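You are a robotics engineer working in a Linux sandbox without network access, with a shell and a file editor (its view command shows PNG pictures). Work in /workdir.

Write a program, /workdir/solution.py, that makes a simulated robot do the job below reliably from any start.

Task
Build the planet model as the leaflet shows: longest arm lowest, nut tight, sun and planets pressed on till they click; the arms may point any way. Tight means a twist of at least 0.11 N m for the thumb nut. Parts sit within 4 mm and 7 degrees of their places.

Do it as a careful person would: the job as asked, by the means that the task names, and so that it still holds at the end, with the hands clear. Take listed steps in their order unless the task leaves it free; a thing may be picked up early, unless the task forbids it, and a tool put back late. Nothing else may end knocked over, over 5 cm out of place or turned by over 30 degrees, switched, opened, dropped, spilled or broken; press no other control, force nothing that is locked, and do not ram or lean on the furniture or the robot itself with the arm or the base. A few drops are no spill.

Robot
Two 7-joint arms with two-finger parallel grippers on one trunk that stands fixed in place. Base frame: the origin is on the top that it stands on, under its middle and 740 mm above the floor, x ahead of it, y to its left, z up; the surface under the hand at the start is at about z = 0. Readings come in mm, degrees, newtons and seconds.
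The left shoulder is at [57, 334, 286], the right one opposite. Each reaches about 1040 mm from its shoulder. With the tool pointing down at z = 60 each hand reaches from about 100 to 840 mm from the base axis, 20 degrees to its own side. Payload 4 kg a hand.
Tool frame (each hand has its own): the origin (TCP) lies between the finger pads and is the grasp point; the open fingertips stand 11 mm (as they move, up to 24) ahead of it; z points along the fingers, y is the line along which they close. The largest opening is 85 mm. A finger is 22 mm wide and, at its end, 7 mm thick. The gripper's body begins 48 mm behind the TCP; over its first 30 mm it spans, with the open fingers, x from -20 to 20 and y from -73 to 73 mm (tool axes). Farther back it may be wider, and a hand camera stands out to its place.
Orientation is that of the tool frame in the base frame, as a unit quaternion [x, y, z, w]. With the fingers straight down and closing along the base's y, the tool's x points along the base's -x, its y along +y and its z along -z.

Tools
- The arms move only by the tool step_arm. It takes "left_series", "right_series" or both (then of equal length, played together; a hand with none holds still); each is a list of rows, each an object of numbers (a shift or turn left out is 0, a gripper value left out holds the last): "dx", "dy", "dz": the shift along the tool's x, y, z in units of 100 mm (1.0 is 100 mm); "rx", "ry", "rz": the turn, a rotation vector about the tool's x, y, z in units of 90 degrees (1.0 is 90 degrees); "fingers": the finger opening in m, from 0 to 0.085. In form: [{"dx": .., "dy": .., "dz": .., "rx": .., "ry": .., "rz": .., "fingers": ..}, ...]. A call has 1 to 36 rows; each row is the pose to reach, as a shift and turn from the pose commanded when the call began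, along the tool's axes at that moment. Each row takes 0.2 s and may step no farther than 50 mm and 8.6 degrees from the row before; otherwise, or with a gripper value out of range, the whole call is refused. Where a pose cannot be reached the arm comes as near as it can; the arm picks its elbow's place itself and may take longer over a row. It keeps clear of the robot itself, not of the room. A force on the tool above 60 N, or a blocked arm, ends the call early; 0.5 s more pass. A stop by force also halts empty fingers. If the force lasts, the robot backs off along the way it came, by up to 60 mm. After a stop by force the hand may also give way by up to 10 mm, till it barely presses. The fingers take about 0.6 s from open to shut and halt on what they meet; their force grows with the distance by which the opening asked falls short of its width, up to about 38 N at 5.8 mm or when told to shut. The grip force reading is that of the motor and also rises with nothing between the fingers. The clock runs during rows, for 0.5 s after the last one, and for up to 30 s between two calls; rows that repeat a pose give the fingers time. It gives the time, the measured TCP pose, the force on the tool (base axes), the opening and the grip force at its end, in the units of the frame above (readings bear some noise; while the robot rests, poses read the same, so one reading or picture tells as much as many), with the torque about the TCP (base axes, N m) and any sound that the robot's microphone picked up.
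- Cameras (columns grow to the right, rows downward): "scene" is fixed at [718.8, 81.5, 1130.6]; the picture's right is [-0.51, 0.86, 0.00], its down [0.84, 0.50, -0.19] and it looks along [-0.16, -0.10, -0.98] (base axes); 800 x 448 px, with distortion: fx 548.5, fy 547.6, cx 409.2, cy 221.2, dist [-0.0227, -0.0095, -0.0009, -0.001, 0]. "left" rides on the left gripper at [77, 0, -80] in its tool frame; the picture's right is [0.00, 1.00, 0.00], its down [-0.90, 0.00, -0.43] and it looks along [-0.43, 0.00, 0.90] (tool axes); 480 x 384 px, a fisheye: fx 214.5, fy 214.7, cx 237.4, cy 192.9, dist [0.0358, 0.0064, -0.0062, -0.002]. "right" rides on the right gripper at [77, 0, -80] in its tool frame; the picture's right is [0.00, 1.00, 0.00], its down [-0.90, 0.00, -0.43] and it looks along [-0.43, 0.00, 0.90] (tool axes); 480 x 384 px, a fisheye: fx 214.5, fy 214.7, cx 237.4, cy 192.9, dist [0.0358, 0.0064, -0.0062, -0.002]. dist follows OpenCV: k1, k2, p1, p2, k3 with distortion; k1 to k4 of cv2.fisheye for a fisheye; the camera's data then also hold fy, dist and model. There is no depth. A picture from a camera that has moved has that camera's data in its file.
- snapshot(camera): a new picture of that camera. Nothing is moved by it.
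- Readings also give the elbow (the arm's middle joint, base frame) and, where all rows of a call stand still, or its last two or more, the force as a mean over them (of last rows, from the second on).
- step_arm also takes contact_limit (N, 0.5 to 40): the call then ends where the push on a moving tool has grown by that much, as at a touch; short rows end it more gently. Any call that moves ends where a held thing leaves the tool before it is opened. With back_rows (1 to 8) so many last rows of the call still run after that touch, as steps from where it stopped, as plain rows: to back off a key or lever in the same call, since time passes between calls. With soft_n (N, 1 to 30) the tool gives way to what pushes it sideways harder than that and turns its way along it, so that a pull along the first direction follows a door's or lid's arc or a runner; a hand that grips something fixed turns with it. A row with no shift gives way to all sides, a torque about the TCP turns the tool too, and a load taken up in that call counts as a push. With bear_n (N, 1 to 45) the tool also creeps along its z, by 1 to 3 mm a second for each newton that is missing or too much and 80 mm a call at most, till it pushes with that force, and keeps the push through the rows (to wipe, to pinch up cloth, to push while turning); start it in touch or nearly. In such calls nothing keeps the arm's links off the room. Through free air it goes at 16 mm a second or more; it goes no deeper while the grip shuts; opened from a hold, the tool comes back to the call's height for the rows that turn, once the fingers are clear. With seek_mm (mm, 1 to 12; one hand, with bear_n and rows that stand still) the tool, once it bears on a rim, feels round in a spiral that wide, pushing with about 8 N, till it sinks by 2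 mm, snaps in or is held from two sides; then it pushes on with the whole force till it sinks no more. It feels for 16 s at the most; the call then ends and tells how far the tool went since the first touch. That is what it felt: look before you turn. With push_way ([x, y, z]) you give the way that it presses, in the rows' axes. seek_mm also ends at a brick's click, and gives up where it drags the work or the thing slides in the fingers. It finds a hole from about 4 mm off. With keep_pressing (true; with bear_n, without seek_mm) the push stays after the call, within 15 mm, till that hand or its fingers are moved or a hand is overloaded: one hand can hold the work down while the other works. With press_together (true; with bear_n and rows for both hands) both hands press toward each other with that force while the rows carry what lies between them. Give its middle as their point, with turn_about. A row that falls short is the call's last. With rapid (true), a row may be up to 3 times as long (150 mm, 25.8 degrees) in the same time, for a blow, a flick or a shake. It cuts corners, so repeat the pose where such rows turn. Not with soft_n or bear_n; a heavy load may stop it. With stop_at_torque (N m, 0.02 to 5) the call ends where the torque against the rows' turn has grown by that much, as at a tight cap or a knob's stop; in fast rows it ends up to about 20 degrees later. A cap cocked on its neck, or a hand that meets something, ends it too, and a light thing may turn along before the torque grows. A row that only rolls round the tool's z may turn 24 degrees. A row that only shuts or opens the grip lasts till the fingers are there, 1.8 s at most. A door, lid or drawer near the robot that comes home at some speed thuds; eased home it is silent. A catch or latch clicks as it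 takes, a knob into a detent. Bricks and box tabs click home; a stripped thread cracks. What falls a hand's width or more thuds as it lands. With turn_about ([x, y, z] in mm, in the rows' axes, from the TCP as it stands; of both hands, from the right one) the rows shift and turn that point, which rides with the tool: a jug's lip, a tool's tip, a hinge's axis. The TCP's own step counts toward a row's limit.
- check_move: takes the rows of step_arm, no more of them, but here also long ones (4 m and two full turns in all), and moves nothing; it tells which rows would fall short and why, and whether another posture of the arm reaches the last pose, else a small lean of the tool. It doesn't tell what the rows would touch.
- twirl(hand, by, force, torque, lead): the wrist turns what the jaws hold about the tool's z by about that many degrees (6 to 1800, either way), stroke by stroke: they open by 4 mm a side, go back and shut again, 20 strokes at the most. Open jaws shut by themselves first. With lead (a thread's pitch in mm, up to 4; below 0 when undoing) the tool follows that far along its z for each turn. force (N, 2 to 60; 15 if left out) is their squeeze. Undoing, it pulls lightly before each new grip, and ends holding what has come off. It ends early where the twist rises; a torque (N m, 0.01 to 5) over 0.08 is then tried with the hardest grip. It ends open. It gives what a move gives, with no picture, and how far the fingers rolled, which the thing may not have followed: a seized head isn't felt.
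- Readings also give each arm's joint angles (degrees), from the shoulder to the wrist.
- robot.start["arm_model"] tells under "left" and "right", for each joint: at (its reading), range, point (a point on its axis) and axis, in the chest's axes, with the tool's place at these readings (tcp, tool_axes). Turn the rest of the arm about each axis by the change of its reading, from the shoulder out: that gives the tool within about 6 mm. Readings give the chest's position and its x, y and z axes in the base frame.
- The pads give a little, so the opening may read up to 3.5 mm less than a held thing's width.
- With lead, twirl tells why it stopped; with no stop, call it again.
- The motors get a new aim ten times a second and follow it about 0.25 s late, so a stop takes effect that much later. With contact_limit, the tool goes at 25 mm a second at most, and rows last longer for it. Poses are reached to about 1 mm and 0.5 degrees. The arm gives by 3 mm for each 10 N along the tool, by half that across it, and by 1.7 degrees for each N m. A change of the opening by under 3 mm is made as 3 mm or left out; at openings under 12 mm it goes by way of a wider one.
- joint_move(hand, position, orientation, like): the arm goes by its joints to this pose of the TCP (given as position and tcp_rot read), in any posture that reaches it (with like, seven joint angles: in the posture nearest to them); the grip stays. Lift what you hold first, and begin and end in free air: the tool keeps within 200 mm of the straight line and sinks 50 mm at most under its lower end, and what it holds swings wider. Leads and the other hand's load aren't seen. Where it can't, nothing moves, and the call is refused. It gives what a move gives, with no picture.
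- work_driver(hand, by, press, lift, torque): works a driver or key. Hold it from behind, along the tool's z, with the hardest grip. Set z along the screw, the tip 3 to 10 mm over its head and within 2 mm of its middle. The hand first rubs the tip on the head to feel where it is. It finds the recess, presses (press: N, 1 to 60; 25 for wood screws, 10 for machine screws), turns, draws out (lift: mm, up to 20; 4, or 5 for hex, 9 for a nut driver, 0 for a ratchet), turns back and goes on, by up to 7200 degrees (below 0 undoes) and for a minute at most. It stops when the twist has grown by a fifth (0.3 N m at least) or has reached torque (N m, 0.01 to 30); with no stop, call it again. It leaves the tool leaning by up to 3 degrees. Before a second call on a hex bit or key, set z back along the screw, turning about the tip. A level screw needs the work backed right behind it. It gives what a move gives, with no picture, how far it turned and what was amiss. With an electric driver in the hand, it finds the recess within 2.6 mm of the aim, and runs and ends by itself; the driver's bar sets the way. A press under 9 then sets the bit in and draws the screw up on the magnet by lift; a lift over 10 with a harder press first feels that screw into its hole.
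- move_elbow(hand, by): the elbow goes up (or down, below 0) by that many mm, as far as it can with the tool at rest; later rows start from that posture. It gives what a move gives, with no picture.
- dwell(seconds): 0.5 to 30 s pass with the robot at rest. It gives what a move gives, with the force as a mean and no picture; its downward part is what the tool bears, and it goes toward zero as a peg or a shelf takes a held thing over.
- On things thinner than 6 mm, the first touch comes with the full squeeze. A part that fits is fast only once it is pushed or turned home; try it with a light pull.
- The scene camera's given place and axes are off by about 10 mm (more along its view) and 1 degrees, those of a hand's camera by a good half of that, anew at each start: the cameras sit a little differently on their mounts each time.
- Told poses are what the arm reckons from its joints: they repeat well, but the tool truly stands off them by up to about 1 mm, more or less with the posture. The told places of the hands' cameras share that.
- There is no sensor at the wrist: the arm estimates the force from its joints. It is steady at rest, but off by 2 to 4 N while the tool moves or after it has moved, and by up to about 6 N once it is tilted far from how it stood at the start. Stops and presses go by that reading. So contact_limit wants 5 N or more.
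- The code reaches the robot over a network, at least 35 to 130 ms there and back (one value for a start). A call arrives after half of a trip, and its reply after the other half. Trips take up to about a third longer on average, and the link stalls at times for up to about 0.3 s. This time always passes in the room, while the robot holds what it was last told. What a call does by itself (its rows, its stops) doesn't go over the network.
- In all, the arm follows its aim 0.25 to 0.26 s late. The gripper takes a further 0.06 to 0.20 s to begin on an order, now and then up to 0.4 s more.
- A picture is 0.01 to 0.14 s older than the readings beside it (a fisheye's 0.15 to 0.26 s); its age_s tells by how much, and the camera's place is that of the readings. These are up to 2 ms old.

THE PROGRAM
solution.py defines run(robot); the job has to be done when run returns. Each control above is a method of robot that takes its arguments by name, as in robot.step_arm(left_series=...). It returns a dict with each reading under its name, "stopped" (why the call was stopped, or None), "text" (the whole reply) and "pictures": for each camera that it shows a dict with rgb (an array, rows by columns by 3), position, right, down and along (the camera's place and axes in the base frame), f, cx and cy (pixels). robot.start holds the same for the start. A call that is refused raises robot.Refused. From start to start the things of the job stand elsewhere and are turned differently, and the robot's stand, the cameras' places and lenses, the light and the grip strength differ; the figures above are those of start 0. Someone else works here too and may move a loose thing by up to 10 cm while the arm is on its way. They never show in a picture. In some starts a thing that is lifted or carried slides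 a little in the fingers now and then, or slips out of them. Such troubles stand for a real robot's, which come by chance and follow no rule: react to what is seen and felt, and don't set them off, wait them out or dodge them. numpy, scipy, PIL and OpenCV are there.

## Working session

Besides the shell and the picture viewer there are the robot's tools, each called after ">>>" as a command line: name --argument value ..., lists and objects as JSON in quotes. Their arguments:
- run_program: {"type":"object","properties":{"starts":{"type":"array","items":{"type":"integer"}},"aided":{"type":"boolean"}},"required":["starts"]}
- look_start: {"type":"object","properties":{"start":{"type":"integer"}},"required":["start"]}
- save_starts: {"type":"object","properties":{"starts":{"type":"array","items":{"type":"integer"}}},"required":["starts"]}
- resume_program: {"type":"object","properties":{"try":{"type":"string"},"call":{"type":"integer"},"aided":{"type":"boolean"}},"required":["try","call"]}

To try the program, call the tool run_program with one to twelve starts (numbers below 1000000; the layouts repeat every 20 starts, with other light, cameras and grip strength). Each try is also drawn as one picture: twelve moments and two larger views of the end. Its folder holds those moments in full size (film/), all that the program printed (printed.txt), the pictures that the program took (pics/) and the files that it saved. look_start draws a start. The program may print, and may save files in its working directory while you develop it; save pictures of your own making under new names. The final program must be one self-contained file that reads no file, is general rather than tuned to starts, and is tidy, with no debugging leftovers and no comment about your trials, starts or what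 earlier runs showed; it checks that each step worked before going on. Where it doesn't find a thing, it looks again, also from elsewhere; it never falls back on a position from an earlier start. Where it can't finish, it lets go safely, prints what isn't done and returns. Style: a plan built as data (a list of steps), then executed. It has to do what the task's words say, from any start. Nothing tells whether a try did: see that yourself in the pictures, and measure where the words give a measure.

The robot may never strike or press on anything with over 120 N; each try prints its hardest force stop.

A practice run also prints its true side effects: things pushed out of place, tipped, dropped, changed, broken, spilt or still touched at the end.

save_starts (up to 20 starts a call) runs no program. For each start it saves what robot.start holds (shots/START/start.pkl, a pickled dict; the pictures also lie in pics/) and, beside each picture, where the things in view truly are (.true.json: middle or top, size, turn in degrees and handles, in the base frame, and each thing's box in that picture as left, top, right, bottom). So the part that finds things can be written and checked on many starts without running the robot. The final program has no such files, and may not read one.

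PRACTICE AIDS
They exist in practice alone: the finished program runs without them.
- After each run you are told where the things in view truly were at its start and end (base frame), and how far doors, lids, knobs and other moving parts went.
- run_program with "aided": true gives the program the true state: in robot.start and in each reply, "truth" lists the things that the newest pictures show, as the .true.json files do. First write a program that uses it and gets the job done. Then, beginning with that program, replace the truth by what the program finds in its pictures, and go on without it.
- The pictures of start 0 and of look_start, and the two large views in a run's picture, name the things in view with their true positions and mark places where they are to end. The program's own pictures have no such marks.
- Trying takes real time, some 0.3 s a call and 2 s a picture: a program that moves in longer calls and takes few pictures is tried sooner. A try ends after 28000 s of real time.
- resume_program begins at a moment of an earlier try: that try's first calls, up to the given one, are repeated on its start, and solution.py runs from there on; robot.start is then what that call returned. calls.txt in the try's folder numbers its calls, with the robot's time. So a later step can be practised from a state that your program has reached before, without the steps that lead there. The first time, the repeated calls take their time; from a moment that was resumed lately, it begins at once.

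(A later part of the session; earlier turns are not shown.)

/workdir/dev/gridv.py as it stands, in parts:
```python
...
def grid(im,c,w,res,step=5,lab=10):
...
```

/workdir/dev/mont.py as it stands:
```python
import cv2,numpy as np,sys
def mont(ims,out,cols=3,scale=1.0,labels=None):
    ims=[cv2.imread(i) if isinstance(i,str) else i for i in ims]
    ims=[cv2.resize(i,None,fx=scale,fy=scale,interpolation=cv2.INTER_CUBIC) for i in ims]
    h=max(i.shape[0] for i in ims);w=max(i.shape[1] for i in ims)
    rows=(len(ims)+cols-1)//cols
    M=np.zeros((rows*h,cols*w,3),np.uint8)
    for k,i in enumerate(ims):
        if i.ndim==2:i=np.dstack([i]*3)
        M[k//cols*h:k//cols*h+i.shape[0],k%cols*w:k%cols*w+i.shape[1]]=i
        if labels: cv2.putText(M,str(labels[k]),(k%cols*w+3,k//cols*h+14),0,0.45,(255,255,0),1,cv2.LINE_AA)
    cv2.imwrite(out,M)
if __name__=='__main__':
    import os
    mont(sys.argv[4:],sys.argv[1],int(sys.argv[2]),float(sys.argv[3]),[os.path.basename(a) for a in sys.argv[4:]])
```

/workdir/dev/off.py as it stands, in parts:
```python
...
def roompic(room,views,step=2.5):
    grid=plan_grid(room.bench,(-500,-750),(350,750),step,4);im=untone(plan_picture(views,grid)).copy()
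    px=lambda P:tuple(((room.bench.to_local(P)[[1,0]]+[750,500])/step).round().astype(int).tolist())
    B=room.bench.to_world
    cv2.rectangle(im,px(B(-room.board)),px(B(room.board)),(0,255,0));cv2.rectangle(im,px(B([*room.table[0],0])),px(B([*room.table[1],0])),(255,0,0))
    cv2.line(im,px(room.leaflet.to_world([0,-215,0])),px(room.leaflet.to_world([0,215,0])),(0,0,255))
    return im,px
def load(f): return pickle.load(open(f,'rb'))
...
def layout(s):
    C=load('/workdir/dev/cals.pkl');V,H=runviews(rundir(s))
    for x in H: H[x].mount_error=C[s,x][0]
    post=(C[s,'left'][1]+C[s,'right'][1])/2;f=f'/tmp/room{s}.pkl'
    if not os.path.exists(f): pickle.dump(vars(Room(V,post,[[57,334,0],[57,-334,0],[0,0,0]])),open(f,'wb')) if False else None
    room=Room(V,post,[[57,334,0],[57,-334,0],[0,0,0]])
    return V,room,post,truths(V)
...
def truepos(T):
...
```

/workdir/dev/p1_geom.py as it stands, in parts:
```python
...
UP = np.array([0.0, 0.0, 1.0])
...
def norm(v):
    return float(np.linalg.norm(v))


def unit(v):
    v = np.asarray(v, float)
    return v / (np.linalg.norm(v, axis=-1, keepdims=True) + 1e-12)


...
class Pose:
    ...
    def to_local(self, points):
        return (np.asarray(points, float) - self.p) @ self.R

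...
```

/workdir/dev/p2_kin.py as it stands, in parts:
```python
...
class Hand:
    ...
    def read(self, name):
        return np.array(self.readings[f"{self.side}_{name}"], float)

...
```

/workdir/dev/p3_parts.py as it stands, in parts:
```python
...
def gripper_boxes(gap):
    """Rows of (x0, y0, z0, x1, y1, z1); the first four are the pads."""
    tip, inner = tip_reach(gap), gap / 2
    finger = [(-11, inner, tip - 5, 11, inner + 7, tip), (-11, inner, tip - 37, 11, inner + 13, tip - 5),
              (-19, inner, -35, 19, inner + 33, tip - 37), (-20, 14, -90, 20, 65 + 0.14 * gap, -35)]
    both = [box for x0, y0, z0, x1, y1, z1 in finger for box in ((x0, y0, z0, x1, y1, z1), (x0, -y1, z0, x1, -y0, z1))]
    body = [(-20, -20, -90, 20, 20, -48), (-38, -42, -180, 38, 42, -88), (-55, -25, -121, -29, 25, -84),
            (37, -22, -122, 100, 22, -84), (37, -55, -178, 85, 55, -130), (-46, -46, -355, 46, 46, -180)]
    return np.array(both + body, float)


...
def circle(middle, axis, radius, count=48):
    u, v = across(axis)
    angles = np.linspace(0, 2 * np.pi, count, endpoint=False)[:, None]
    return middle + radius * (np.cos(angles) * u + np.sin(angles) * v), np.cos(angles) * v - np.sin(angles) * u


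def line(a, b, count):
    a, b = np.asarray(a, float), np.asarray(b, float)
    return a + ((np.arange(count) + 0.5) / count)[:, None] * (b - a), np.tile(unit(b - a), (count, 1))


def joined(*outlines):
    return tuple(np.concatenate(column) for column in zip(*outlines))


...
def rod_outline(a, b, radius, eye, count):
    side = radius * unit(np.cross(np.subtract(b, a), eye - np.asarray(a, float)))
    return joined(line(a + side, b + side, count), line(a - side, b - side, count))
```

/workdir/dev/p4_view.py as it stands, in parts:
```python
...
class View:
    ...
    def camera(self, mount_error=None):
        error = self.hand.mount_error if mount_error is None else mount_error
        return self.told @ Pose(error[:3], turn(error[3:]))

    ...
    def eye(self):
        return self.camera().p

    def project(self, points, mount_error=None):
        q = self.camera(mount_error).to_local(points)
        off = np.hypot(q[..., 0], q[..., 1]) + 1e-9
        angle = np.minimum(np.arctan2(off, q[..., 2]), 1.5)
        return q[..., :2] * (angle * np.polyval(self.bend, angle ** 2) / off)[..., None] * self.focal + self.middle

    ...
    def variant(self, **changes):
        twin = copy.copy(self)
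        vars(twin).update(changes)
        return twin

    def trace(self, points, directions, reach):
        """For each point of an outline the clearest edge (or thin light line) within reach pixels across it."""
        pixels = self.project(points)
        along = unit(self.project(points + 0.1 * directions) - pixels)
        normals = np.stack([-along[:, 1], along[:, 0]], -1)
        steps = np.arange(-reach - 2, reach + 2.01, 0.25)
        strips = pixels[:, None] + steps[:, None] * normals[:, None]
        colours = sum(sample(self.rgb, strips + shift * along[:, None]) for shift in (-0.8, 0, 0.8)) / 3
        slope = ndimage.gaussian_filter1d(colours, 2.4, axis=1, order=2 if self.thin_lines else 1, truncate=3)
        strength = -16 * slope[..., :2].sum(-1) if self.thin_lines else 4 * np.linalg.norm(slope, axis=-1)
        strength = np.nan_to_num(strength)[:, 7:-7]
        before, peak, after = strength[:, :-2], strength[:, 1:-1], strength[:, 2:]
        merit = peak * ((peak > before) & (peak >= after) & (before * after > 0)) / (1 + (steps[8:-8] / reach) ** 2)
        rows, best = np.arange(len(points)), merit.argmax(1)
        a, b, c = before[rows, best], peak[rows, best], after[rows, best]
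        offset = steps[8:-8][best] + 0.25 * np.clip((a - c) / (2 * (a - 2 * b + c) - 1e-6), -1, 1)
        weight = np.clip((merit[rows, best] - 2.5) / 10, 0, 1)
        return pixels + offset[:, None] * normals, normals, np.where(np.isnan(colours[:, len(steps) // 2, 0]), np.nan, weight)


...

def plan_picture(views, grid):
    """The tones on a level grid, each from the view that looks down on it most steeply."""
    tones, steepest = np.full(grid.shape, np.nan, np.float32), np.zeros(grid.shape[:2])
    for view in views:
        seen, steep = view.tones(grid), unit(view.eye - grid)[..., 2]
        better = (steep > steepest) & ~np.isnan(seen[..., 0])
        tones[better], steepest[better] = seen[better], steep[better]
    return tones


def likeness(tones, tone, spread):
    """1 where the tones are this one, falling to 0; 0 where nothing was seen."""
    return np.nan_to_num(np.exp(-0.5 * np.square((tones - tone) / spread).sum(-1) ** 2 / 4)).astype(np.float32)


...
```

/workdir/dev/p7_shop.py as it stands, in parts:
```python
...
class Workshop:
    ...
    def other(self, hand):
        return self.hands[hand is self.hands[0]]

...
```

```bash
cd /workdir/dev; cat p7_shop.py devhelp.py off.py e5.py
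```

```text
# ---------------------------------------------------------------- moving about without touching anything

CARRY_HEIGHT = 200.0


def viewing_pose(target, distance, axes, back=10.0, aside=0.0):
    """The tool's pose that shows a point at this distance from the camera, back degrees towards the fingers."""
    ahead = np.array([77 - distance * math.sin(math.radians(back)), aside, distance * math.cos(math.radians(back)) - 80])
    return Pose(target - axes @ ahead, axes)


class Workshop:
    """The two hands and all that is known about the things around them."""

    def __init__(self, robot):
        readings = {name: value for name, value in robot.start.items() if name.startswith(("left_", "right_"))}
        self.hands = [Hand(robot, side, readings) for side in ("left", "right")]
        self.room = self.post = None
        self.parts, self.pegs = {}, np.zeros((0, 4))

    def other(self, hand):
        return self.hands[hand is self.hands[0]]

    def nearer_hands(self, point):
        return sorted(self.hands, key=lambda hand: -point[1] * hand.links.column[1])

    def obstacles(self, without=()):
        """Balls (x, y, z, radius) that fill the post, the pegs and all parts that are not held."""
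        post = [[*at_height(self.post, z), 4.5] for z in np.arange(FIRST_SEAT, POST_TOP, 6)]
        parts = [part.filling() for part in self.parts.values() if part.pose and not part.holder and part not in without]
        return np.concatenate([post, self.pegs] + parts)

    def ground_distance(self, points):
        from_post = np.linalg.norm(points[..., :2] - self.post[:2], axis=-1)
        dial = np.maximum(from_post - DIAL_RADIUS - 1, points[..., 2] - np.where(from_post < 28, FIRST_SEAT, DIAL_TOP))
        return np.minimum(self.room.floor_distance(points), dial)

    def gripper_room(self, pose, gap, obstacles):
        """The room that the gripper has at a pose beyond what it needs; the pads need least."""
        boxes = gripper_boxes(gap)
        needed = np.array([1.0] * 4 + [4.0] * 4 + [6.0] * 6)
        corners = pose.to_world(box_points(boxes))
        room = min((self.ground_distance(corners).min(1) - needed + 0.9).min(),
                   (self.room.wall_distance(corners).min(1) - needed - 8).min())
        near = obstacles[np.linalg.norm(obstacles[:, :3] - pose.p + 150 * pose.R[:, 2], axis=1) < 250]
        if len(near):
            gaps = box_distance(pose.to_local(near[:, :3])[:, None], boxes[:, :3], boxes[:, 3:]) - near[:, 3:]
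            room = min(room, (gaps - needed).min())
        return room

    def arm_room(self, hand, pose):
        """The degrees or millimetres that the arm has to spare at a pose; below zero it cannot be there."""
        q = hand.links.solve(pose)
        if q is None:
            return -99.0
        joints = hand.links.forward(q)[1]
        links = np.concatenate([np.linspace(joints[1], joints[3], 5)[2:], np.linspace(joints[3], joints[5], 6)])
        return min(hand.links.slack(q) - 3, self.room.wall_distance(links).min() - 75, links[:, 2].min() - 90)

    def load_room(self, part, pose, obstacles):
        """The room that a part would have at a pose."""
        balls = part.filling(pose)
        between = np.linalg.norm(balls[:, None, :3] - obstacles[:, :3], axis=-1) - obstacles[:, 3]
        nearest = [between.min(1), self.ground_distance(balls[:, :3]), self.room.wall_distance(balls[:, :3]) - 8]
        return (np.minimum.reduce(nearest) - balls[:, 3]).min()

    def room_at(self, hand, pose, obstacles, gap=None):
        room = self.gripper_room(pose, hand.gap if gap is None else gap, obstacles)
        for part in self.parts.values():
            if part.holder is hand:
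                room = min(room, self.load_room(part, pose @ part.grip, obstacles))
        return room

    def can_stay(self, hand, pose, gap=None):
        return self.arm_room(hand, pose) > 2 and self.room_at(hand, pose, self.obstacles(), gap) > 8

    def ways(self, start, goal):
        yield [goal]
        for height, over_post in itertools.product((CARRY_HEIGHT, 260, 330), (False, True)):
            up, down = (Pose(at_height(end.p, max(end.p[2], height)), end.R) for end in (start, goal))
            middle = at_height(self.post, height)
            yield [up, Pose(middle, start.R), Pose(middle, goal.R), down, goal] if over_post else [up, down, goal]

    def travel(self, hand, goal, gap=None):
        """Go to a pose by the first of several ways that is free."""
        obstacles, widest = self.obstacles(), max(hand.gap, gap or 0)
        needed = min(12, *(self.room_at(hand, end, obstacles, widest) - 1 for end in (hand.pose, goal)))
        for way in self.ways(hand.pose, goal):
            poses = hand.path(way, 15)
            if (all(self.room_at(hand, pose, obstacles, widest) > needed for pose in poses)
                    and all(self.arm_room(hand, pose) > -3 for pose in poses[2::3])):
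                return hand.move(*way, gap=gap)
        raise Trouble(f"the {hand.side} hand has no free way to {goal.p.round()}")

    def resting_pose(self, hand):
        outward = np.sign(hand.links.column[1])
        poses = (Pose(hand.links.column + reach * heading(outward * angle) + UP * 340, tool_axes(outward * angle))
                 for angle in (25, 10, -5) for reach in (290, 380))
        return next((pose for pose in poses if self.can_stay(hand, pose, 85)), hand.pose)

    def rest(self, hand):
        pose = self.resting_pose(hand)
        if norm(pose.p - hand.pose.p) > 10:
            self.travel(hand, pose)

    def give_turn_to(self, hand):
        self.rest(self.other(hand))

    def outward(self, hand, point):
        """The yaw at which the camera faces away from the shoulder and the last joint is at its middle."""
        return bearing(point - hand.links.column)

    def look_at(self, point, distance, hands=None, turned=0.0):
        """A view of a point from above, by the first hand and pose that can give it; or None."""
        for pitch, farther, yaw in itertools.product((0, 20, 40), (0, 50, 110), (0, 45, -45, 90, -90, 140, -140)):
            for hand in hands or self.nearer_hands(point):
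                pose = viewing_pose(point, distance + farther, tool_axes(self.outward(hand, point) + turned + yaw, pitch))
                if pose.p[1] * np.sign(hand.links.column[1]) > -220 and self.can_stay(hand, pose, 85):
                    self.give_turn_to(hand)
                    self.travel(hand, pose, 85)
                    return hand.look()
        return None

    def find_room(self, robot):
        """Find the model's base, the board and the leaflet, and turn both cameras outward."""
        views = [View(hand, robot.start["pictures"][hand.side]) for hand in self.hands]
        for hand in self.hands:
            hand.swing_to(Pose(at_height(hand.pose.p, 350), tool_axes(self.outward(hand, hand.pose.p))))
            views.append(hand.look())
        self.post = find_dial(views)
        if self.post is None:
            raise Trouble("the model's base is not to be seen")
        for hand in self.hands:
            balance_colours(hand, [view for view in views if view.hand is hand], self.post)
        self.room = Room(views, self.post, [hand.links.column for hand in self.hands] + [np.zeros(3)])
        return views

    def calibrate(self, hand):
        """Look at the dial from several sides to learn how this hand's camera truly sits."""
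        self.give_turn_to(hand)
        views, dial = [], self.post + UP * DIAL_TOP
        for yaw, pitch, distance, back, aside in ((70, 0, 260, 10, 0), (0, 0, 260, 15, -110), (0, 0, 200, 0, 0),
                                                  (0, 0, 260, 15, 110), (0, 25, 260, 15, 0), (-70, 0, 340, 10, 0),
                                                  (-70, 0, 210, 5, 0)):
            pose = viewing_pose(dial, distance, tool_axes(self.outward(hand, dial) + yaw, pitch), back, aside)
            if self.can_stay(hand, pose):
                self.travel(hand, pose)
                views.append(hand.look())
        self.post = fit_mount(hand, views)
        balance_colours(hand, views, self.post)
        return views

    def survey(self, hand):
        """Views of the board and the table round it, on this hand's side."""
        depth, length, _ = self.room.board
        spots = [(x, y) for number, y in enumerate(np.linspace(-length - 70, length + 30, 5))
                 for x in (-depth - 30, depth - 60)[::1 if number % 2 else -1]]
        points = [self.room.bench.to_world([x, y, 0]) for x, y in spots]
        points = [point for point in points if self.nearer_hands(point)[0] is hand]
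        views = [self.look_at(point, 290) for point in points[::1 if hand.side == "left" else -1]]
        return [view for view in views if view]

import pickle, time, os
def say(r):
    return [l[:110] for l in r['text'].split('\n') if not l.startswith(('left_','right_','chest','t:')) and 'joints allow' not in l]
def st(H,r=None):
    return f"p={H.pose.p} F={H.read('ft_force')} gap={H.gap} {say(r) if r else ''}"
LOG=open('log.txt','w',buffering=1);DEV={'n':0,'t':0,'tag':'','shop':None}
def log(*a): print(f"{DEV['t']:.0f}",*a,file=LOG)
_call=Hand.call
def call(self,control,**k):
    r=_call(self,control,**k);DEV['t']=r.get('t',0);DEV['reply']=r
    if control!='snapshot':
        log('  ',self.side[0],control,{a:(len(b) if isinstance(b,list) else b) for a,b in k.items() if a!='hand'},st(self,r),self.read('joint angles').round().astype(int),'el',self.read('elbow').round().astype(int))
    return r
Hand.call=call
_init=View.__init__
def init(self,hand,picture):
    _init(self,hand,picture);self.n=DEV['n'];DEV['n']+=1
    pic=dict(picture);pic.update(side=hand.side,tcp=hand.pose.p,quat=hand.read('tcp_rot'),gap=hand.gap,truth=DEV.get('reply',{}).get('truth'),mount=hand.mount_error,mat=hand.mat_tone,tag=DEV['tag'])
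    pickle.dump(pic,open(f'v{self.n:03d}.pkl','wb'));log('   view',self.n)
View.__init__=init
# offline harness
import pickle,json,glob,sys,os,time
import numpy as np;sys.path.insert(0,"/workdir/dev")
for f in sorted(glob.glob('/workdir/dev/p[0-9]*_*.py')): exec(compile(open(f).read(),f,'exec'))
from mont import mont
MAT=np.array([4.55,-0.07,0.02])
class FH:
    def __init__(s,side): s.side=side;s.mount_error=np.zeros(6);s.mat_tone=MAT;s.tool_from_camera=None
def mkview(h,pic,p,q,gap):
    h.pose=Pose(p,Rotation.from_quat(q).as_matrix());h.gap=gap;return View(h,pic)
def startviews(s):
    S=pickle.load(open(f'/workdir/shots/{s}/start.pkl','rb'))
    return [mkview(FH(x),S['pictures'][x],S[x+'_position'],S[x+'_tcp_rot'],85) for x in('left','right')],json.load(open(f'/workdir/shots/{s}/pics/000_scene.true.json'))['things']
def untone(t):
    t=np.nan_to_num(t+MAT,nan=0);g=t[...,0]-(t[...,1]+t[...,2])/3
    return np.clip(np.exp(np.stack([g+t[...,2],g,g+t[...,1]],-1))-6,0,255).astype(np.uint8)
def roompic(room,views,step=2.5):
    grid=plan_grid(room.bench,(-500,-750),(350,750),step,4);im=untone(plan_picture(views,grid)).copy()
    px=lambda P:tuple(((room.bench.to_local(P)[[1,0]]+[750,500])/step).round().astype(int).tolist())
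    B=room.bench.to_world
    cv2.rectangle(im,px(B(-room.board)),px(B(room.board)),(0,255,0));cv2.rectangle(im,px(B([*room.table[0],0])),px(B([*room.table[1],0])),(255,0,0))
    cv2.line(im,px(room.leaflet.to_world([0,-215,0])),px(room.leaflet.to_world([0,215,0])),(0,0,255))
    return im,px
def load(f): return pickle.load(open(f,'rb'))
def runviews(d,tags=None,final=True):
    d=glob.glob(f'/workdir/runs/{d}')[0];H={x:FH(x) for x in('left','right')};V=[]
    for f in sorted(glob.glob(d+'/v*.pkl')):
        p=load(f);h=H[p['side']];h.mount_error=p['mount'];h.mat_tone=p['mat']
        if tags and not any(p['tag'].startswith(t) for t in tags): continue
        v=mkview(h,p,p['tcp'],p['quat'],p['gap']);v.tag=p['tag'];v.truth=p['truth'];v.n=int(f[-7:-4]);v.gap=p['gap'];V.append(v)
    return V,H
def oneview(f,mount=None,side='left'):
    p=load(f);h=FH(p.get('side',side));h.mount_error=np.array(p['mount'] if mount is None else mount);h.mat_tone=p.get('mat',MAT)
    v=mkview(h,p,p['tcp'],p['quat'],p['gap']);v.tag=p.get('tag');v.truth=p['truth'];v.gap=p['gap'];return v
def zoom(v,c,w,size=480,pts=(),gain=1.0):
    c=v.project(np.array(c,float)) if len(c)==3 else np.array(c,float);k=size/w
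    M=np.array([[k,0,size/2-k*c[0]],[0,k,size/2-k*c[1]]]);im=cv2.warpAffine(np.clip(v.whole[...,::-1]*gain,0,255).astype(np.uint8),M,(size,size),flags=cv2.INTER_CUBIC)
    for j,P in enumerate(pts):
        for u in v.project(np.asarray(P,float).reshape(-1,3)): cv2.circle(im,tuple(((u-c)*k+size/2).round().astype(int).tolist()),1,[(0,255,0),(0,0,255),(255,0,255),(255,255,0)][j%4],-1)
    return im
XR=np.array([2.54,-5.43,-13.13,0.25,0.28,-0.1]);XL=np.array([-1.46,4.22,9.54,0.73,-0.41,-0.86])
def rundir(s): return os.path.basename(sorted(glob.glob(f'/workdir/runs/02[012]_start{s}'))[0])
def truths(V):
    T={}
    for v in V:
        for t in v.truth or []:
            n=t['name']
            if 'arm' in n: n='arm%d'%round(t['size'][0]) if 'size' in t else n
            T[n]=t
    return T
np.set_printoptions(suppress=True,linewidth=200)
def layout(s):
    C=load('/workdir/dev/cals.pkl');V,H=runviews(rundir(s))
    for x in H: H[x].mount_error=C[s,x][0]
    post=(C[s,'left'][1]+C[s,'right'][1])/2;f=f'/tmp/room{s}.pkl'
    if not os.path.exists(f): pickle.dump(vars(Room(V,post,[[57,334,0],[57,-334,0],[0,0,0]])),open(f,'wb')) if False else None
    room=Room(V,post,[[57,334,0],[57,-334,0],[0,0,0]])
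    return V,room,post,truths(V)
ARMLEN={236:'Neptune',212:'Uranus',181:'Saturn',147:'Jupiter',123:'Mars',104:'Earth',85:'Venus',67:'Mercury'}
def truepos(T):
    out={}
    for k,t in T.items():
        c=np.array(t['centre'])
        if k.startswith('arm'):
            L=int(k[3:]);p=c-(L/2-25)*heading(t['yaw']);p[2]=c[2]-t['size'][2]/2;out[ARMLEN[L]+' arm']=(p,t['yaw'],t['tilt'])
        elif 'ball' in k: out[k.split()[1].capitalize()]=(c,t['yaw'],t['tilt'])
        elif 'collar' in k: out['collar']=(c,t['yaw'],t['tilt'])
        else: out[k]=(c,t['yaw'],t['tilt'])
    return out
def run(robot):
    shop=Workshop(robot);DEV['tag']='start';t0=time.time()
    views=shop.find_room(robot)
    for hand in shop.hands:
        DEV['tag']='cal';views+=shop.calibrate(hand);print(hand.side,hand.mount_error.round(2),shop.post.round(2),hand.mat_tone.round(2))
        DEV['tag']='survey';views+=shop.survey(hand)
    pickle.dump({h.side:(h.mount_error,h.mat_tone) for h in shop.hands},open('cal.pkl','wb'));print(len(views),round(time.time()-t0))
```

```bash
cd /workdir; ls runs; ls runs/020_start0 runs/02[012]_start3 | head -80; cat shots/3/pics/000_scene.true.json | head -c 3000; nproc; ls /tmp/*.pkl
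```

```text
002_start0
003_start0
004_start0
005_start0
006_start0
007_start0
008_start0
009_start0
010_start0
011_start0
012_start0
013_start0
014_start0
015_start0
016_start0
017_start0
018_start0
019_start0
020_start0
020_start1
020_start11
020_start4
021_start10
021_start2
021_start3
021_start5
021_start6
021_start7
021_start8
021_start9
022_start12
022_start13
022_start14
022_start15
022_start16
022_start17
022_start18
022_start19
023_start2
runs/020_start0:
cal.pkl
calls.txt
film
film.png
log.txt
pics
printed.txt
solution.py
v000.pkl
v001.pkl
v002.pkl
v003.pkl
v004.pkl
v005.pkl
v006.pkl
v007.pkl
v008.pkl
v009.pkl
v010.pkl
v011.pkl
v012.pkl
v013.pkl
v014.pkl
v015.pkl
v016.pkl
v017.pkl
v018.pkl
v019.pkl
v020.pkl
v021.pkl
v022.pkl
v023.pkl
v024.pkl
v025.pkl

runs/021_start3:
cal.pkl
calls.txt
film
film.png
log.txt
pics
printed.txt
solution.py
v000.pkl
v001.pkl
v002.pkl
v003.pkl
v004.pkl
v005.pkl
v006.pkl
v007.pkl
v008.pkl
v009.pkl
v010.pkl
v011.pkl
v012.pkl
v013.pkl
v014.pkl
v015.pkl
v016.pkl
v017.pkl
v018.pkl
v019.pkl
v020.pkl
v021.pkl
v022.pkl
v023.pkl
v024.pkl
v025.pkl
{"time_s": 0.0, "things": [{"name": "planet model base", "centre": [469.0, -29.0, 74.0], "size": [170.0, 170.0, 132.0], "yaw": -173.0, "tilt": 0, "foot_top_z": [8.0, 140.0], "box": [413, 145, 495, 225]}, {"name": "planet arm", "centre": [379.0, -285.0, 52.0], "size": [236.0, 50.0, 88.0], "yaw": 90.0, "tilt": 0, "foot_top_z": [8.0, 96.0], "box": [280, 125, 391, 149]}, {"name": "planet arm", "centre": [437.0, -251.0, 47.0], "size": [212.0, 50.0, 79.0], "yaw": -90.0, "tilt": 0, "foot_top_z": [8.0, 87.0], "box": [294, 150, 399, 179]}, {"name": "planet arm", "centre": [480.0, -503.0, 38.0], "size": [181.0, 50.0, 70.0], "yaw": -70.0, "tilt": 3, "foot_top_z": [-2.0, 78.0], "box": [177, 159, 271, 196]}, {"name":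 "planet arm", "centre": [553.0, -219.0, 38.0], "size": [147.0, 50.0, 61.0], "yaw": -90.0, "tilt": 0, "foot_top_z": [8.0, 69.0], "box": [322, 209, 396, 233]}, {"name": "planet arm", "centre": [596.0, -392.0, 34.0], "size": [123.0, 50.0, 52.0], "yaw": -70.0, "tilt": 0, "foot_top_z": [8.0, 60.0], "box": [240, 219, 304, 247]}, {"name": "planet arm", "centre": [379.0, 142.0, 29.0], "size": [104.0, 50.0, 42.0], "yaw": 90.0, "tilt": 0, "foot_top_z": [8.0, 50.0], "box": [511, 136, 563, 159]}, {"name": "planet arm", "centre": [251.0, 264.0, 17.0], "size": [85.0, 50.0, 33.0], "yaw": -127.0, "tilt": 0, "foot_top_z": [0.0, 33.0], "box": [582, 90, 609, 113]}, {"name": "planet arm", "centre": [634.0, -203.0, 20.0], "size": [67.0, 50.0, 24.0], "yaw": -153.0, "tilt": 0, "foot_top_z": [8.0, 32.0], "box": [354, 243, 380, 275]}, {"name": "brass collar", "centre": [481.0, 96.0, 14.0], "size": [22.0, 22.0, 12.0], "yaw": -86.0, "tilt": 0, "foot_top_z": [8.0, 20.0], "box": [508, 187, 519, 199]}, {"name": "model neptune ball", "centre": [366.0, 367.0, 18.0], "size": [21.0, 21.0, 20.0], "yaw": -73.0, "tilt": 0, "foot_top_z": [8.0, 28.0], "box": [637, 141, 648, 151]}, {"name": "model uranus ball", "centre": [631.0, 2.0, 18.0], "size": [21.0, 21.0, 20.0], "yaw": 93.0, "tilt": 0, "foot_top_z": [8.0, 28.0], "box": [461, 256, 472, 267]}, {"name": "model saturn ball", "centre": [444.0, 180.0, 20.0], "size": [40.0, 40.0, 24.0], "yaw": -138.0, "tilt": 0, "foot_top_z": [8.0, 32.0], "box": [545, 167, 565, 186]}, {"name": "model jupiter ball", "centre": [616.0, -80.0, 23.0], "size": [31.0, 31.0, 30.0], "yaw": -115.0, "tilt": 0, "foot_top_z": [8.0, 38.0], "box": [418, 244, 434, 260]}, {"name": "model mars ball", "centre": [355.0, 268.0, 15.0], "size": [16.0, 16.0, 15.0], "yaw": -55.0, "tilt": 0, "foot_top_z":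 [8.0, 23.0], "box": [591, 136, 599, 143]}, {"name": "model earth ball", "centre": [414.0, 361.0, 17.0], "size": [19.0, 19.0, 18.0], "yaw": -69.0, "tilt": 0, "foot_top_z": [8.0, 26.0], "box": [636, 163, 645, 172]}]}2
/tmp/room0.pkl
/tmp/room1.pkl
/tmp/room10.pkl
/tmp/room11.pkl
/tmp/room12.pkl
/tmp/room13.pkl
/tmp/room14.pkl
/tmp/room15.pkl
/tmp/room16.pkl
/tmp/room17.pkl
/tmp/room18.pkl
/tmp/room19.pkl
/tmp/room2.pkl
/tmp/room3.pkl
/tmp/room4.pkl
/tmp/room5.pkl
/tmp/room6.pkl
/tmp/room7.pkl
/tmp/room8.pkl
/tmp/room9.pkl
```

View /workdir/start0/pics/000_scene.png

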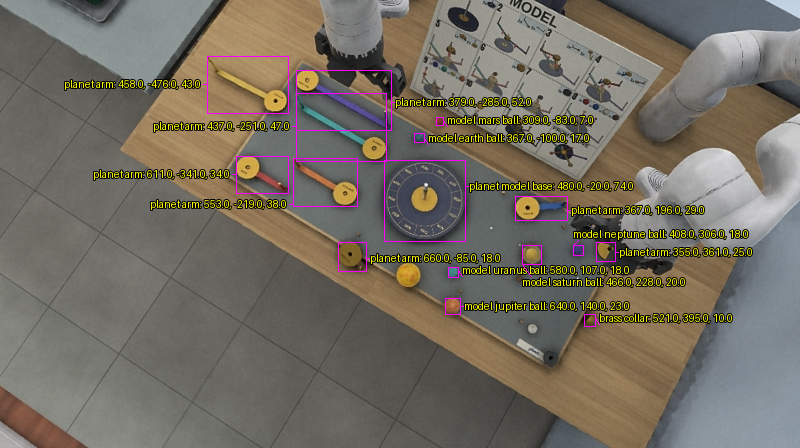

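```bash
cd /workdir/dev; cat > t.py <<'E'
exec(open('off.py').read())
ims=[]
for s in (3,14):
    V,room,post,T=layout(s)
    print(s,[(v.n,v.tag,v.hand.side[0],room.bench.to_local(v.eye).round().astype(int).tolist()) for v in V])
    im,px=roompic(room,V,1.0)
    ims.append(im[150:750,100:1400])
cv2.imwrite('/tmp/a.png',np.vstack(ims))
E
python3 t.py
```

```text
3 [(0, 'start', 'l', [-146, 197, 440]), (1, 'start', 'r', [-132, -143, 393]), (2, 'start', 'l', [-1, 175, 431]), (3, 'start', 'r', [-2, -118, 426]), (4, 'cal', 'l', [5, 13, 283]), (5, 'cal', 'l', [-54, -133, 277]), (6, 'cal', 'l', [-31, -5, 226]), (7, 'cal', 'l', [93, 31, 276]), (8, 'cal', 'l', [-66, 24, 281]), (9, 'cal', 'l', [-45, -51, 282]), (10, 'survey', 'l', [-150, 183, 288]), (11, 'survey', 'l', [153, 193, 286]), (12, 'survey', 'l', [151, 440, 288]), (13, 'survey', 'l', [-146, 449, 287]), (14, 'cal', 'r', [-33, 26, 278]), (15, 'cal', 'r', [88, -64, 273]), (16, 'cal', 'r', [-31, -15, 222]), (17, 'cal', 'r', [-43, 113, 273]), (18, 'cal', 'r', [-64, -41, 274]), (19, 'cal', 'r', [5, -28, 277]), (20, 'survey', 'r', [-165, 8, 282]), (21, 'survey', 'r', [141, -5, 281]), (22, 'survey', 'r', [145, -243, 282]), (23, 'survey', 'r', [-152, -238, 282]), (24, 'survey', 'r', [-158, -499, 281]), (25, 'survey', 'r', [143, -485, 283])]
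14 [(0, 'start', 'l', [-241, 46, 395]), (1, 'start', 'r', [8, -191, 390]), (2, 'start', 'l', [-112, 131, 427]), (3, 'start', 'r', [103, -56, 440]), (4, 'cal', 'l', [-4, 46, 279]), (5, 'cal', 'l', [64, -102, 274]), (6, 'cal', 'l', [-15, 0, 223]), (7, 'cal', 'l', [42, 118, 275]), (8, 'cal', 'l', [-59, -5, 279]), (9, 'cal', 'l', [4, -41, 277]), (10, 'survey', 'l', [-132, -14, 282]), (11, 'survey', 'l', [-143, 238, 283]), (12, 'survey', 'l', [142, 226, 283]), (13, 'survey', 'l', [54, 404, 285]), (14, 'survey', 'l', [-156, 473, 283]), (15, 'cal', 'r', [-60, 26, 290]), (16, 'cal', 'r', [107, 61, 286]), (17, 'cal', 'r', [-11, 5, 234]), (18, 'cal', 'r', [-112, 85, 287]), (19, 'cal', 'r', [-14, -45, 294]), (20, 'cal', 'r', [36, 9, 289]), (21, 'survey', 'r', [117, 38, 295]), (22, 'survey', 'r', [130, -193, 295]), (23, 'survey', 'r', [-201, -189, 296]), (24, 'survey', 'r', [-248, -430, 404])]
```

View /tmp/a.png

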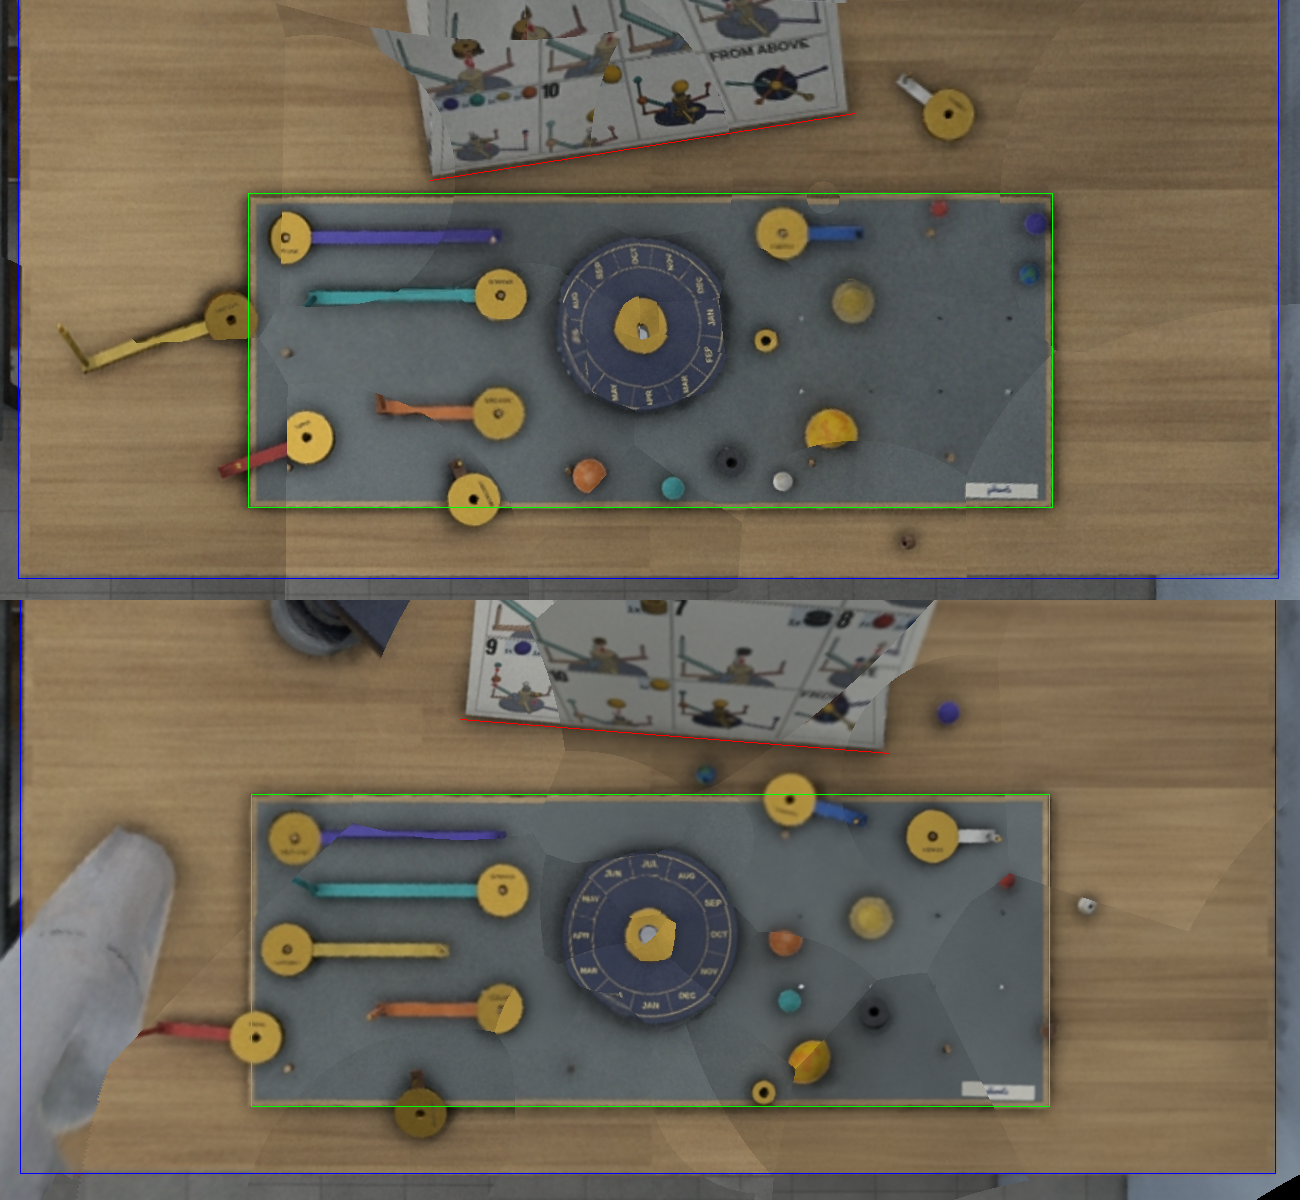

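```bash
cd /workdir/dev; cat > t.py <<'E'
exec(open('off.py').read())
for s in range(20):
    T=json.load(open(f'/workdir/shots/{s}/pics/000_scene.true.json'))['things']
    D={}
    for t in T:
        n=t['name']
        if 'arm' in n: n='arm%d'%round(t['size'][0])
        D[n]=t
    P=truepos(D)
    print(s,{k:(v[2],int(v[0][2])) for k,v in P.items() if v[2]>=4})
E
python3 t.py; ls /workdir/runs/007_start0 /workdir/runs/01[3568]_start0 | grep -v '^$' | tr '\n' ' ' | cut -c1-3000
```

```text
0 {'Mercury arm': (16, 6), 'collar': (90, 10)}
1 {}
2 {'Mars arm': (4, 4), 'collar': (23, 10), 'Uranus': (153, 9)}
3 {}
4 {'Mercury arm': (17, 7)}
5 {'Saturn': (7, 13), 'Earth': (4, 17)}
6 {'Venus arm': (11, 7), 'Mercury arm': (13, 5)}
7 {'Mercury arm': (19, 8)}
8 {'Venus arm': (10, 4), 'Earth': (39, 9)}
9 {'Mercury arm': (19, 7), 'Uranus': (153, 9)}
10 {'Saturn arm': (4, 4)}
11 {'Venus arm': (7, 3), 'collar': (24, 10)}
12 {'Jupiter arm': (16, 17), 'Mercury arm': (18, 10)}
13 {'Earth arm': (15, 6)}
14 {'Mercury arm': (16, 9), 'Earth': (153, 9)}
15 {'Uranus': (153, 9)}
16 {'Jupiter': (152, 14)}
17 {}
18 {'Neptune arm': (12, 2), 'Mercury arm': (13, 6), 'collar': (90, 10)}
19 {'Saturn arm': (4, 3), 'collar': (39, 11)}
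/workdir/runs/007_start0: calls.txt earth_after.pkl earth_down.pkl earth_held.pkl earth_over.pkl earth_pre.pkl film film.png jup_after.pkl jup_down.pkl jup_held.pkl jup_over.pkl jup_pre.pkl mars_after.pkl mars_down.pkl mars_held.pkl mars_over.pkl mars_pre.pkl nep_after.pkl nep_down.pkl nep_held.pkl nep_over.pkl nep_pre.pkl pics printed.txt sat_after.pkl sat_down.pkl sat_held.pkl sat_over.pkl sat_pre.pkl solution.py ura_after.pkl ura_down.pkl ura_held.pkl ura_over.pkl ura_pre.pkl ven_after.pkl ven_down.pkl ven_held.pkl ven_over.pkl ven_pre.pkl /workdir/runs/013_start0: calls.txt film film.png pics printed.txt solution.py top.pkl tw0.pkl tw1.pkl tw2.pkl /workdir/runs/015_start0: calls.txt film film.png merc_down.pkl merc_held.pkl merc_high.pkl merc_over.pkl merc_pre.pkl merc_touch.pkl pics printed.txt solution.py /workdir/runs/016_start0: calls.txt film film.png merc_held.pkl merc_own.pkl merc_pre.pkl merc_under.pkl nep_held.pkl nep_own.pkl nep_pre.pkl nep_under.pkl pics printed.txt sat_held.pkl sat_own.pkl sat_pre.pkl sat_under.pkl solution.py venus_held.pkl venus_own.pkl venus_pre.pkl venus_under.pkl /workdir/runs/018_start0: calls.txt film film.png merc_after.pkl merc_down.pkl nep_after.pkl nep_down.pkl nep_held.pkl nep_high.pkl nep_over.pkl nep_pre.pkl pics printed.txt solution.py venus_after.pkl venus_down.pkl venus_held.pkl venus_high.pkl venus_over.pkl venus_pre.pkl 
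```

```bash
cd /workdir/dev; python3 - <<'E'
s=open('p3_parts.py').read()
s=s.replace("""            (37, -22, -122, 100, 22, -84), (37, -55, -178, 85, 55, -130), (-46, -46, -355, 46, 46, -180)]""",
"""            (37, -10, -123, 62, 10, -102), (59, -22, -115, 97, 22, -83), (37, -55, -178, 85, 55, -130),
            (-46, -46, -355, 46, 46, -180)]""")
s=s.replace("""def line(a, b, count):""","""def arc(middle, axis, radius, towards, span, count):
    v = unit(np.cross(axis, towards))
    u = np.cross(v, unit(axis))
    angles = np.radians(np.linspace(-span, span, count))[:, None]
    return middle + radius * (np.cos(angles) * u + np.sin(angles) * v), np.cos(angles) * v - np.sin(angles) * u


def line(a, b, count):""")
s+='''

def drum_outline(radius, half_height, hole, eye):
    """A short cylinder about z with a hole: the face that is seen, and the near edge of the other."""
    face = UP * math.copysign(half_height, eye[2])
    edges = [circle(face, UP, radius), circle(face, UP, hole, 20)]
    off = math.hypot(eye[0], eye[1])
    if off > 1.5 * radius:
        edges.append(arc(-face, UP, radius, eye, 0.85 * math.degrees(math.acos(radius / off)), 16))
    if abs(eye[2]) < off:
        edges.append(rod_outline(face, -face, radius, eye, 6))
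    return joined(*edges)
'''
open('p3_parts.py','w').write(s)
s=open('p7_shop.py').read()
s=s.replace("[6.0] * 6","[6.0] * 7")
open('p7_shop.py','w').write(s)
s=open('p4_view.py').read()
old=s[s.index("def plan_picture"):s.index("def likeness")]
new='''def plan_picture(views, grid, reach=450.0):
    """The tones on a level grid, mostly from the views that look down on it steeply and from near by."""
    tones, weights = np.zeros(grid.shape, np.float32), np.zeros(grid.shape[:2], np.float32)
    for view in views:
        near = np.abs(grid[..., :2] - view.eye[:2]).max(-1) < reach
        window = np.ix_(near.any(1), near.any(0))
        if near.any():
            seen, sight = view.tones(grid[window]), view.eye - grid[window]
            weight = (unit(sight)[..., 2] ** 10 / np.square(sight).sum(-1)) * np.isfinite(seen[..., 0])
            tones[window] += np.nan_to_num(seen) * weight[..., None]
            weights[window] += weight
    return tones / np.where(weights > 0, weights, np.nan)[..., None]


'''
s=s.replace(old,new)
s=s.replace('''    def trace(self''','''    def without(self, balls):
        """The view with what these balls (x, y, z, radius) cover blanked out."""
        hidden = np.zeros(self.rgb.shape[:2], np.uint8)
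        local = self.camera().to_local(balls[:, :3])
        balls = balls[local[:, 2] > 10]
        radii = 1.1 * self.focal[0] * balls[:, 3] / np.linalg.norm(local[local[:, 2] > 10], axis=1) + 1
        for pixel, radius in zip(self.project(balls[:, :3]).round().astype(int).tolist(), radii.round().astype(int).tolist()):
            cv2.circle(hidden, pixel, radius, 1, -1)
        return self.variant(rgb=np.where(hidden[..., None] > 0, np.float32("nan"), self.rgb))

    def trace(self''')
open('p4_view.py','w').write(s)
E
cat > t.py <<'E'
exec(open('off.py').read())
for s in range(20):
    t0=time.time();V,room,post,T=layout(s);old,_=load(f'/tmp/room{s}.pkl')
    print(s,(room.bench.p-old['bench'].p).round(),(room.board-old['board']).round(),(room.table-old['table']).round().ravel(),(room.leaflet.p-old['leaflet'].p).round(),round(time.time()-t0,1))
E
python3 t.py
```

```text
0 [-1.  0.  0.] [-0.  0.  0.] [35. -2.  3.  0.] [-1.  1.  0.] 5.2
1 [0. 0. 0.] [-0.  0.  0.] [0. 0. 0. 0.] [ 0. -0.  0.] 5.8
2 [ 0. -1.  0.] [0. 1. 0.] [18.  2.  0.  2.] [0. 1. 0.] 5.5
3 [ 1. -0.  0.] [-1. -0.  0.] [32.  2. -2.  0.] [ 0. -0.  0.] 5.5
4 [0. 1. 0.] [ 0. -1.  0.] [ 5. -2.  0. -2.] [0. 1. 0.] 5.2
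5 [1. 1. 0.] [-0. -1.  0.] [ 0. -2. -5. -2.] [-1. -1.  0.] 5.7
6 [0. 1. 0.] [-0. -1.  0.] [-0.  0.  0.  0.] [-2.  3.  0.] 6.1
7 [-1.  1.  0.] [-1.  0.  0.] [0. 0. 0. 0.] [2. 2. 0.] 6.0
8 [-0. -0.  0.] [-0. -0.  0.] [42.  0. -2.  0.] [-3. -6.  0.] 5.6
9 [-0. -0.  0.] [-0. -0.  0.] [0. 0. 0. 0.] [-0.  4.  0.] 5.9
10 [0. 0. 0.] [0. 0. 0.] [ 2.  0. -2.  0.] [-2.  3.  0.] 5.3
11 [-0.  1.  0.] [-0. -1.  0.] [12. -2.  0. -2.] [-3. -1.  0.] 5.6
12 [0. 0. 0.] [0. 0. 0.] [28.  0.  0.  0.] [0. 0. 0.] 5.7
13 [-0. -0.  0.] [-0. -0.  0.] [45.  0.  0.  0.] [-0. -0.  0.] 5.6
14 [ 1. -1.  0.] [-1.  0.  0.] [0. 0. 0. 0.] [-2.  3.  0.] 5.9
15 [0. 0. 0.] [0. 0. 0.] [0. 0. 0. 0.] [-2. -0.  0.] 5.7
16 [ 0. -0.  0.] [0. 0. 0.] [ 0. -0.  0.  0.] [0. 4. 0.] 6.3
17 [0. 0. 0.] [0. 0. 0.] [8. 0. 0. 0.] [-2.  0.  0.] 5.8
18 [0. 1. 0.] [ 0. -1.  0.] [ 0.  0. -2. -2.] [0. 1. 0.] 5.7
19 [ 1. -0.  0.] [-1. -0.  0.] [-0. -0. -2. -5.] [-1.  7.  0.] 5.7
```

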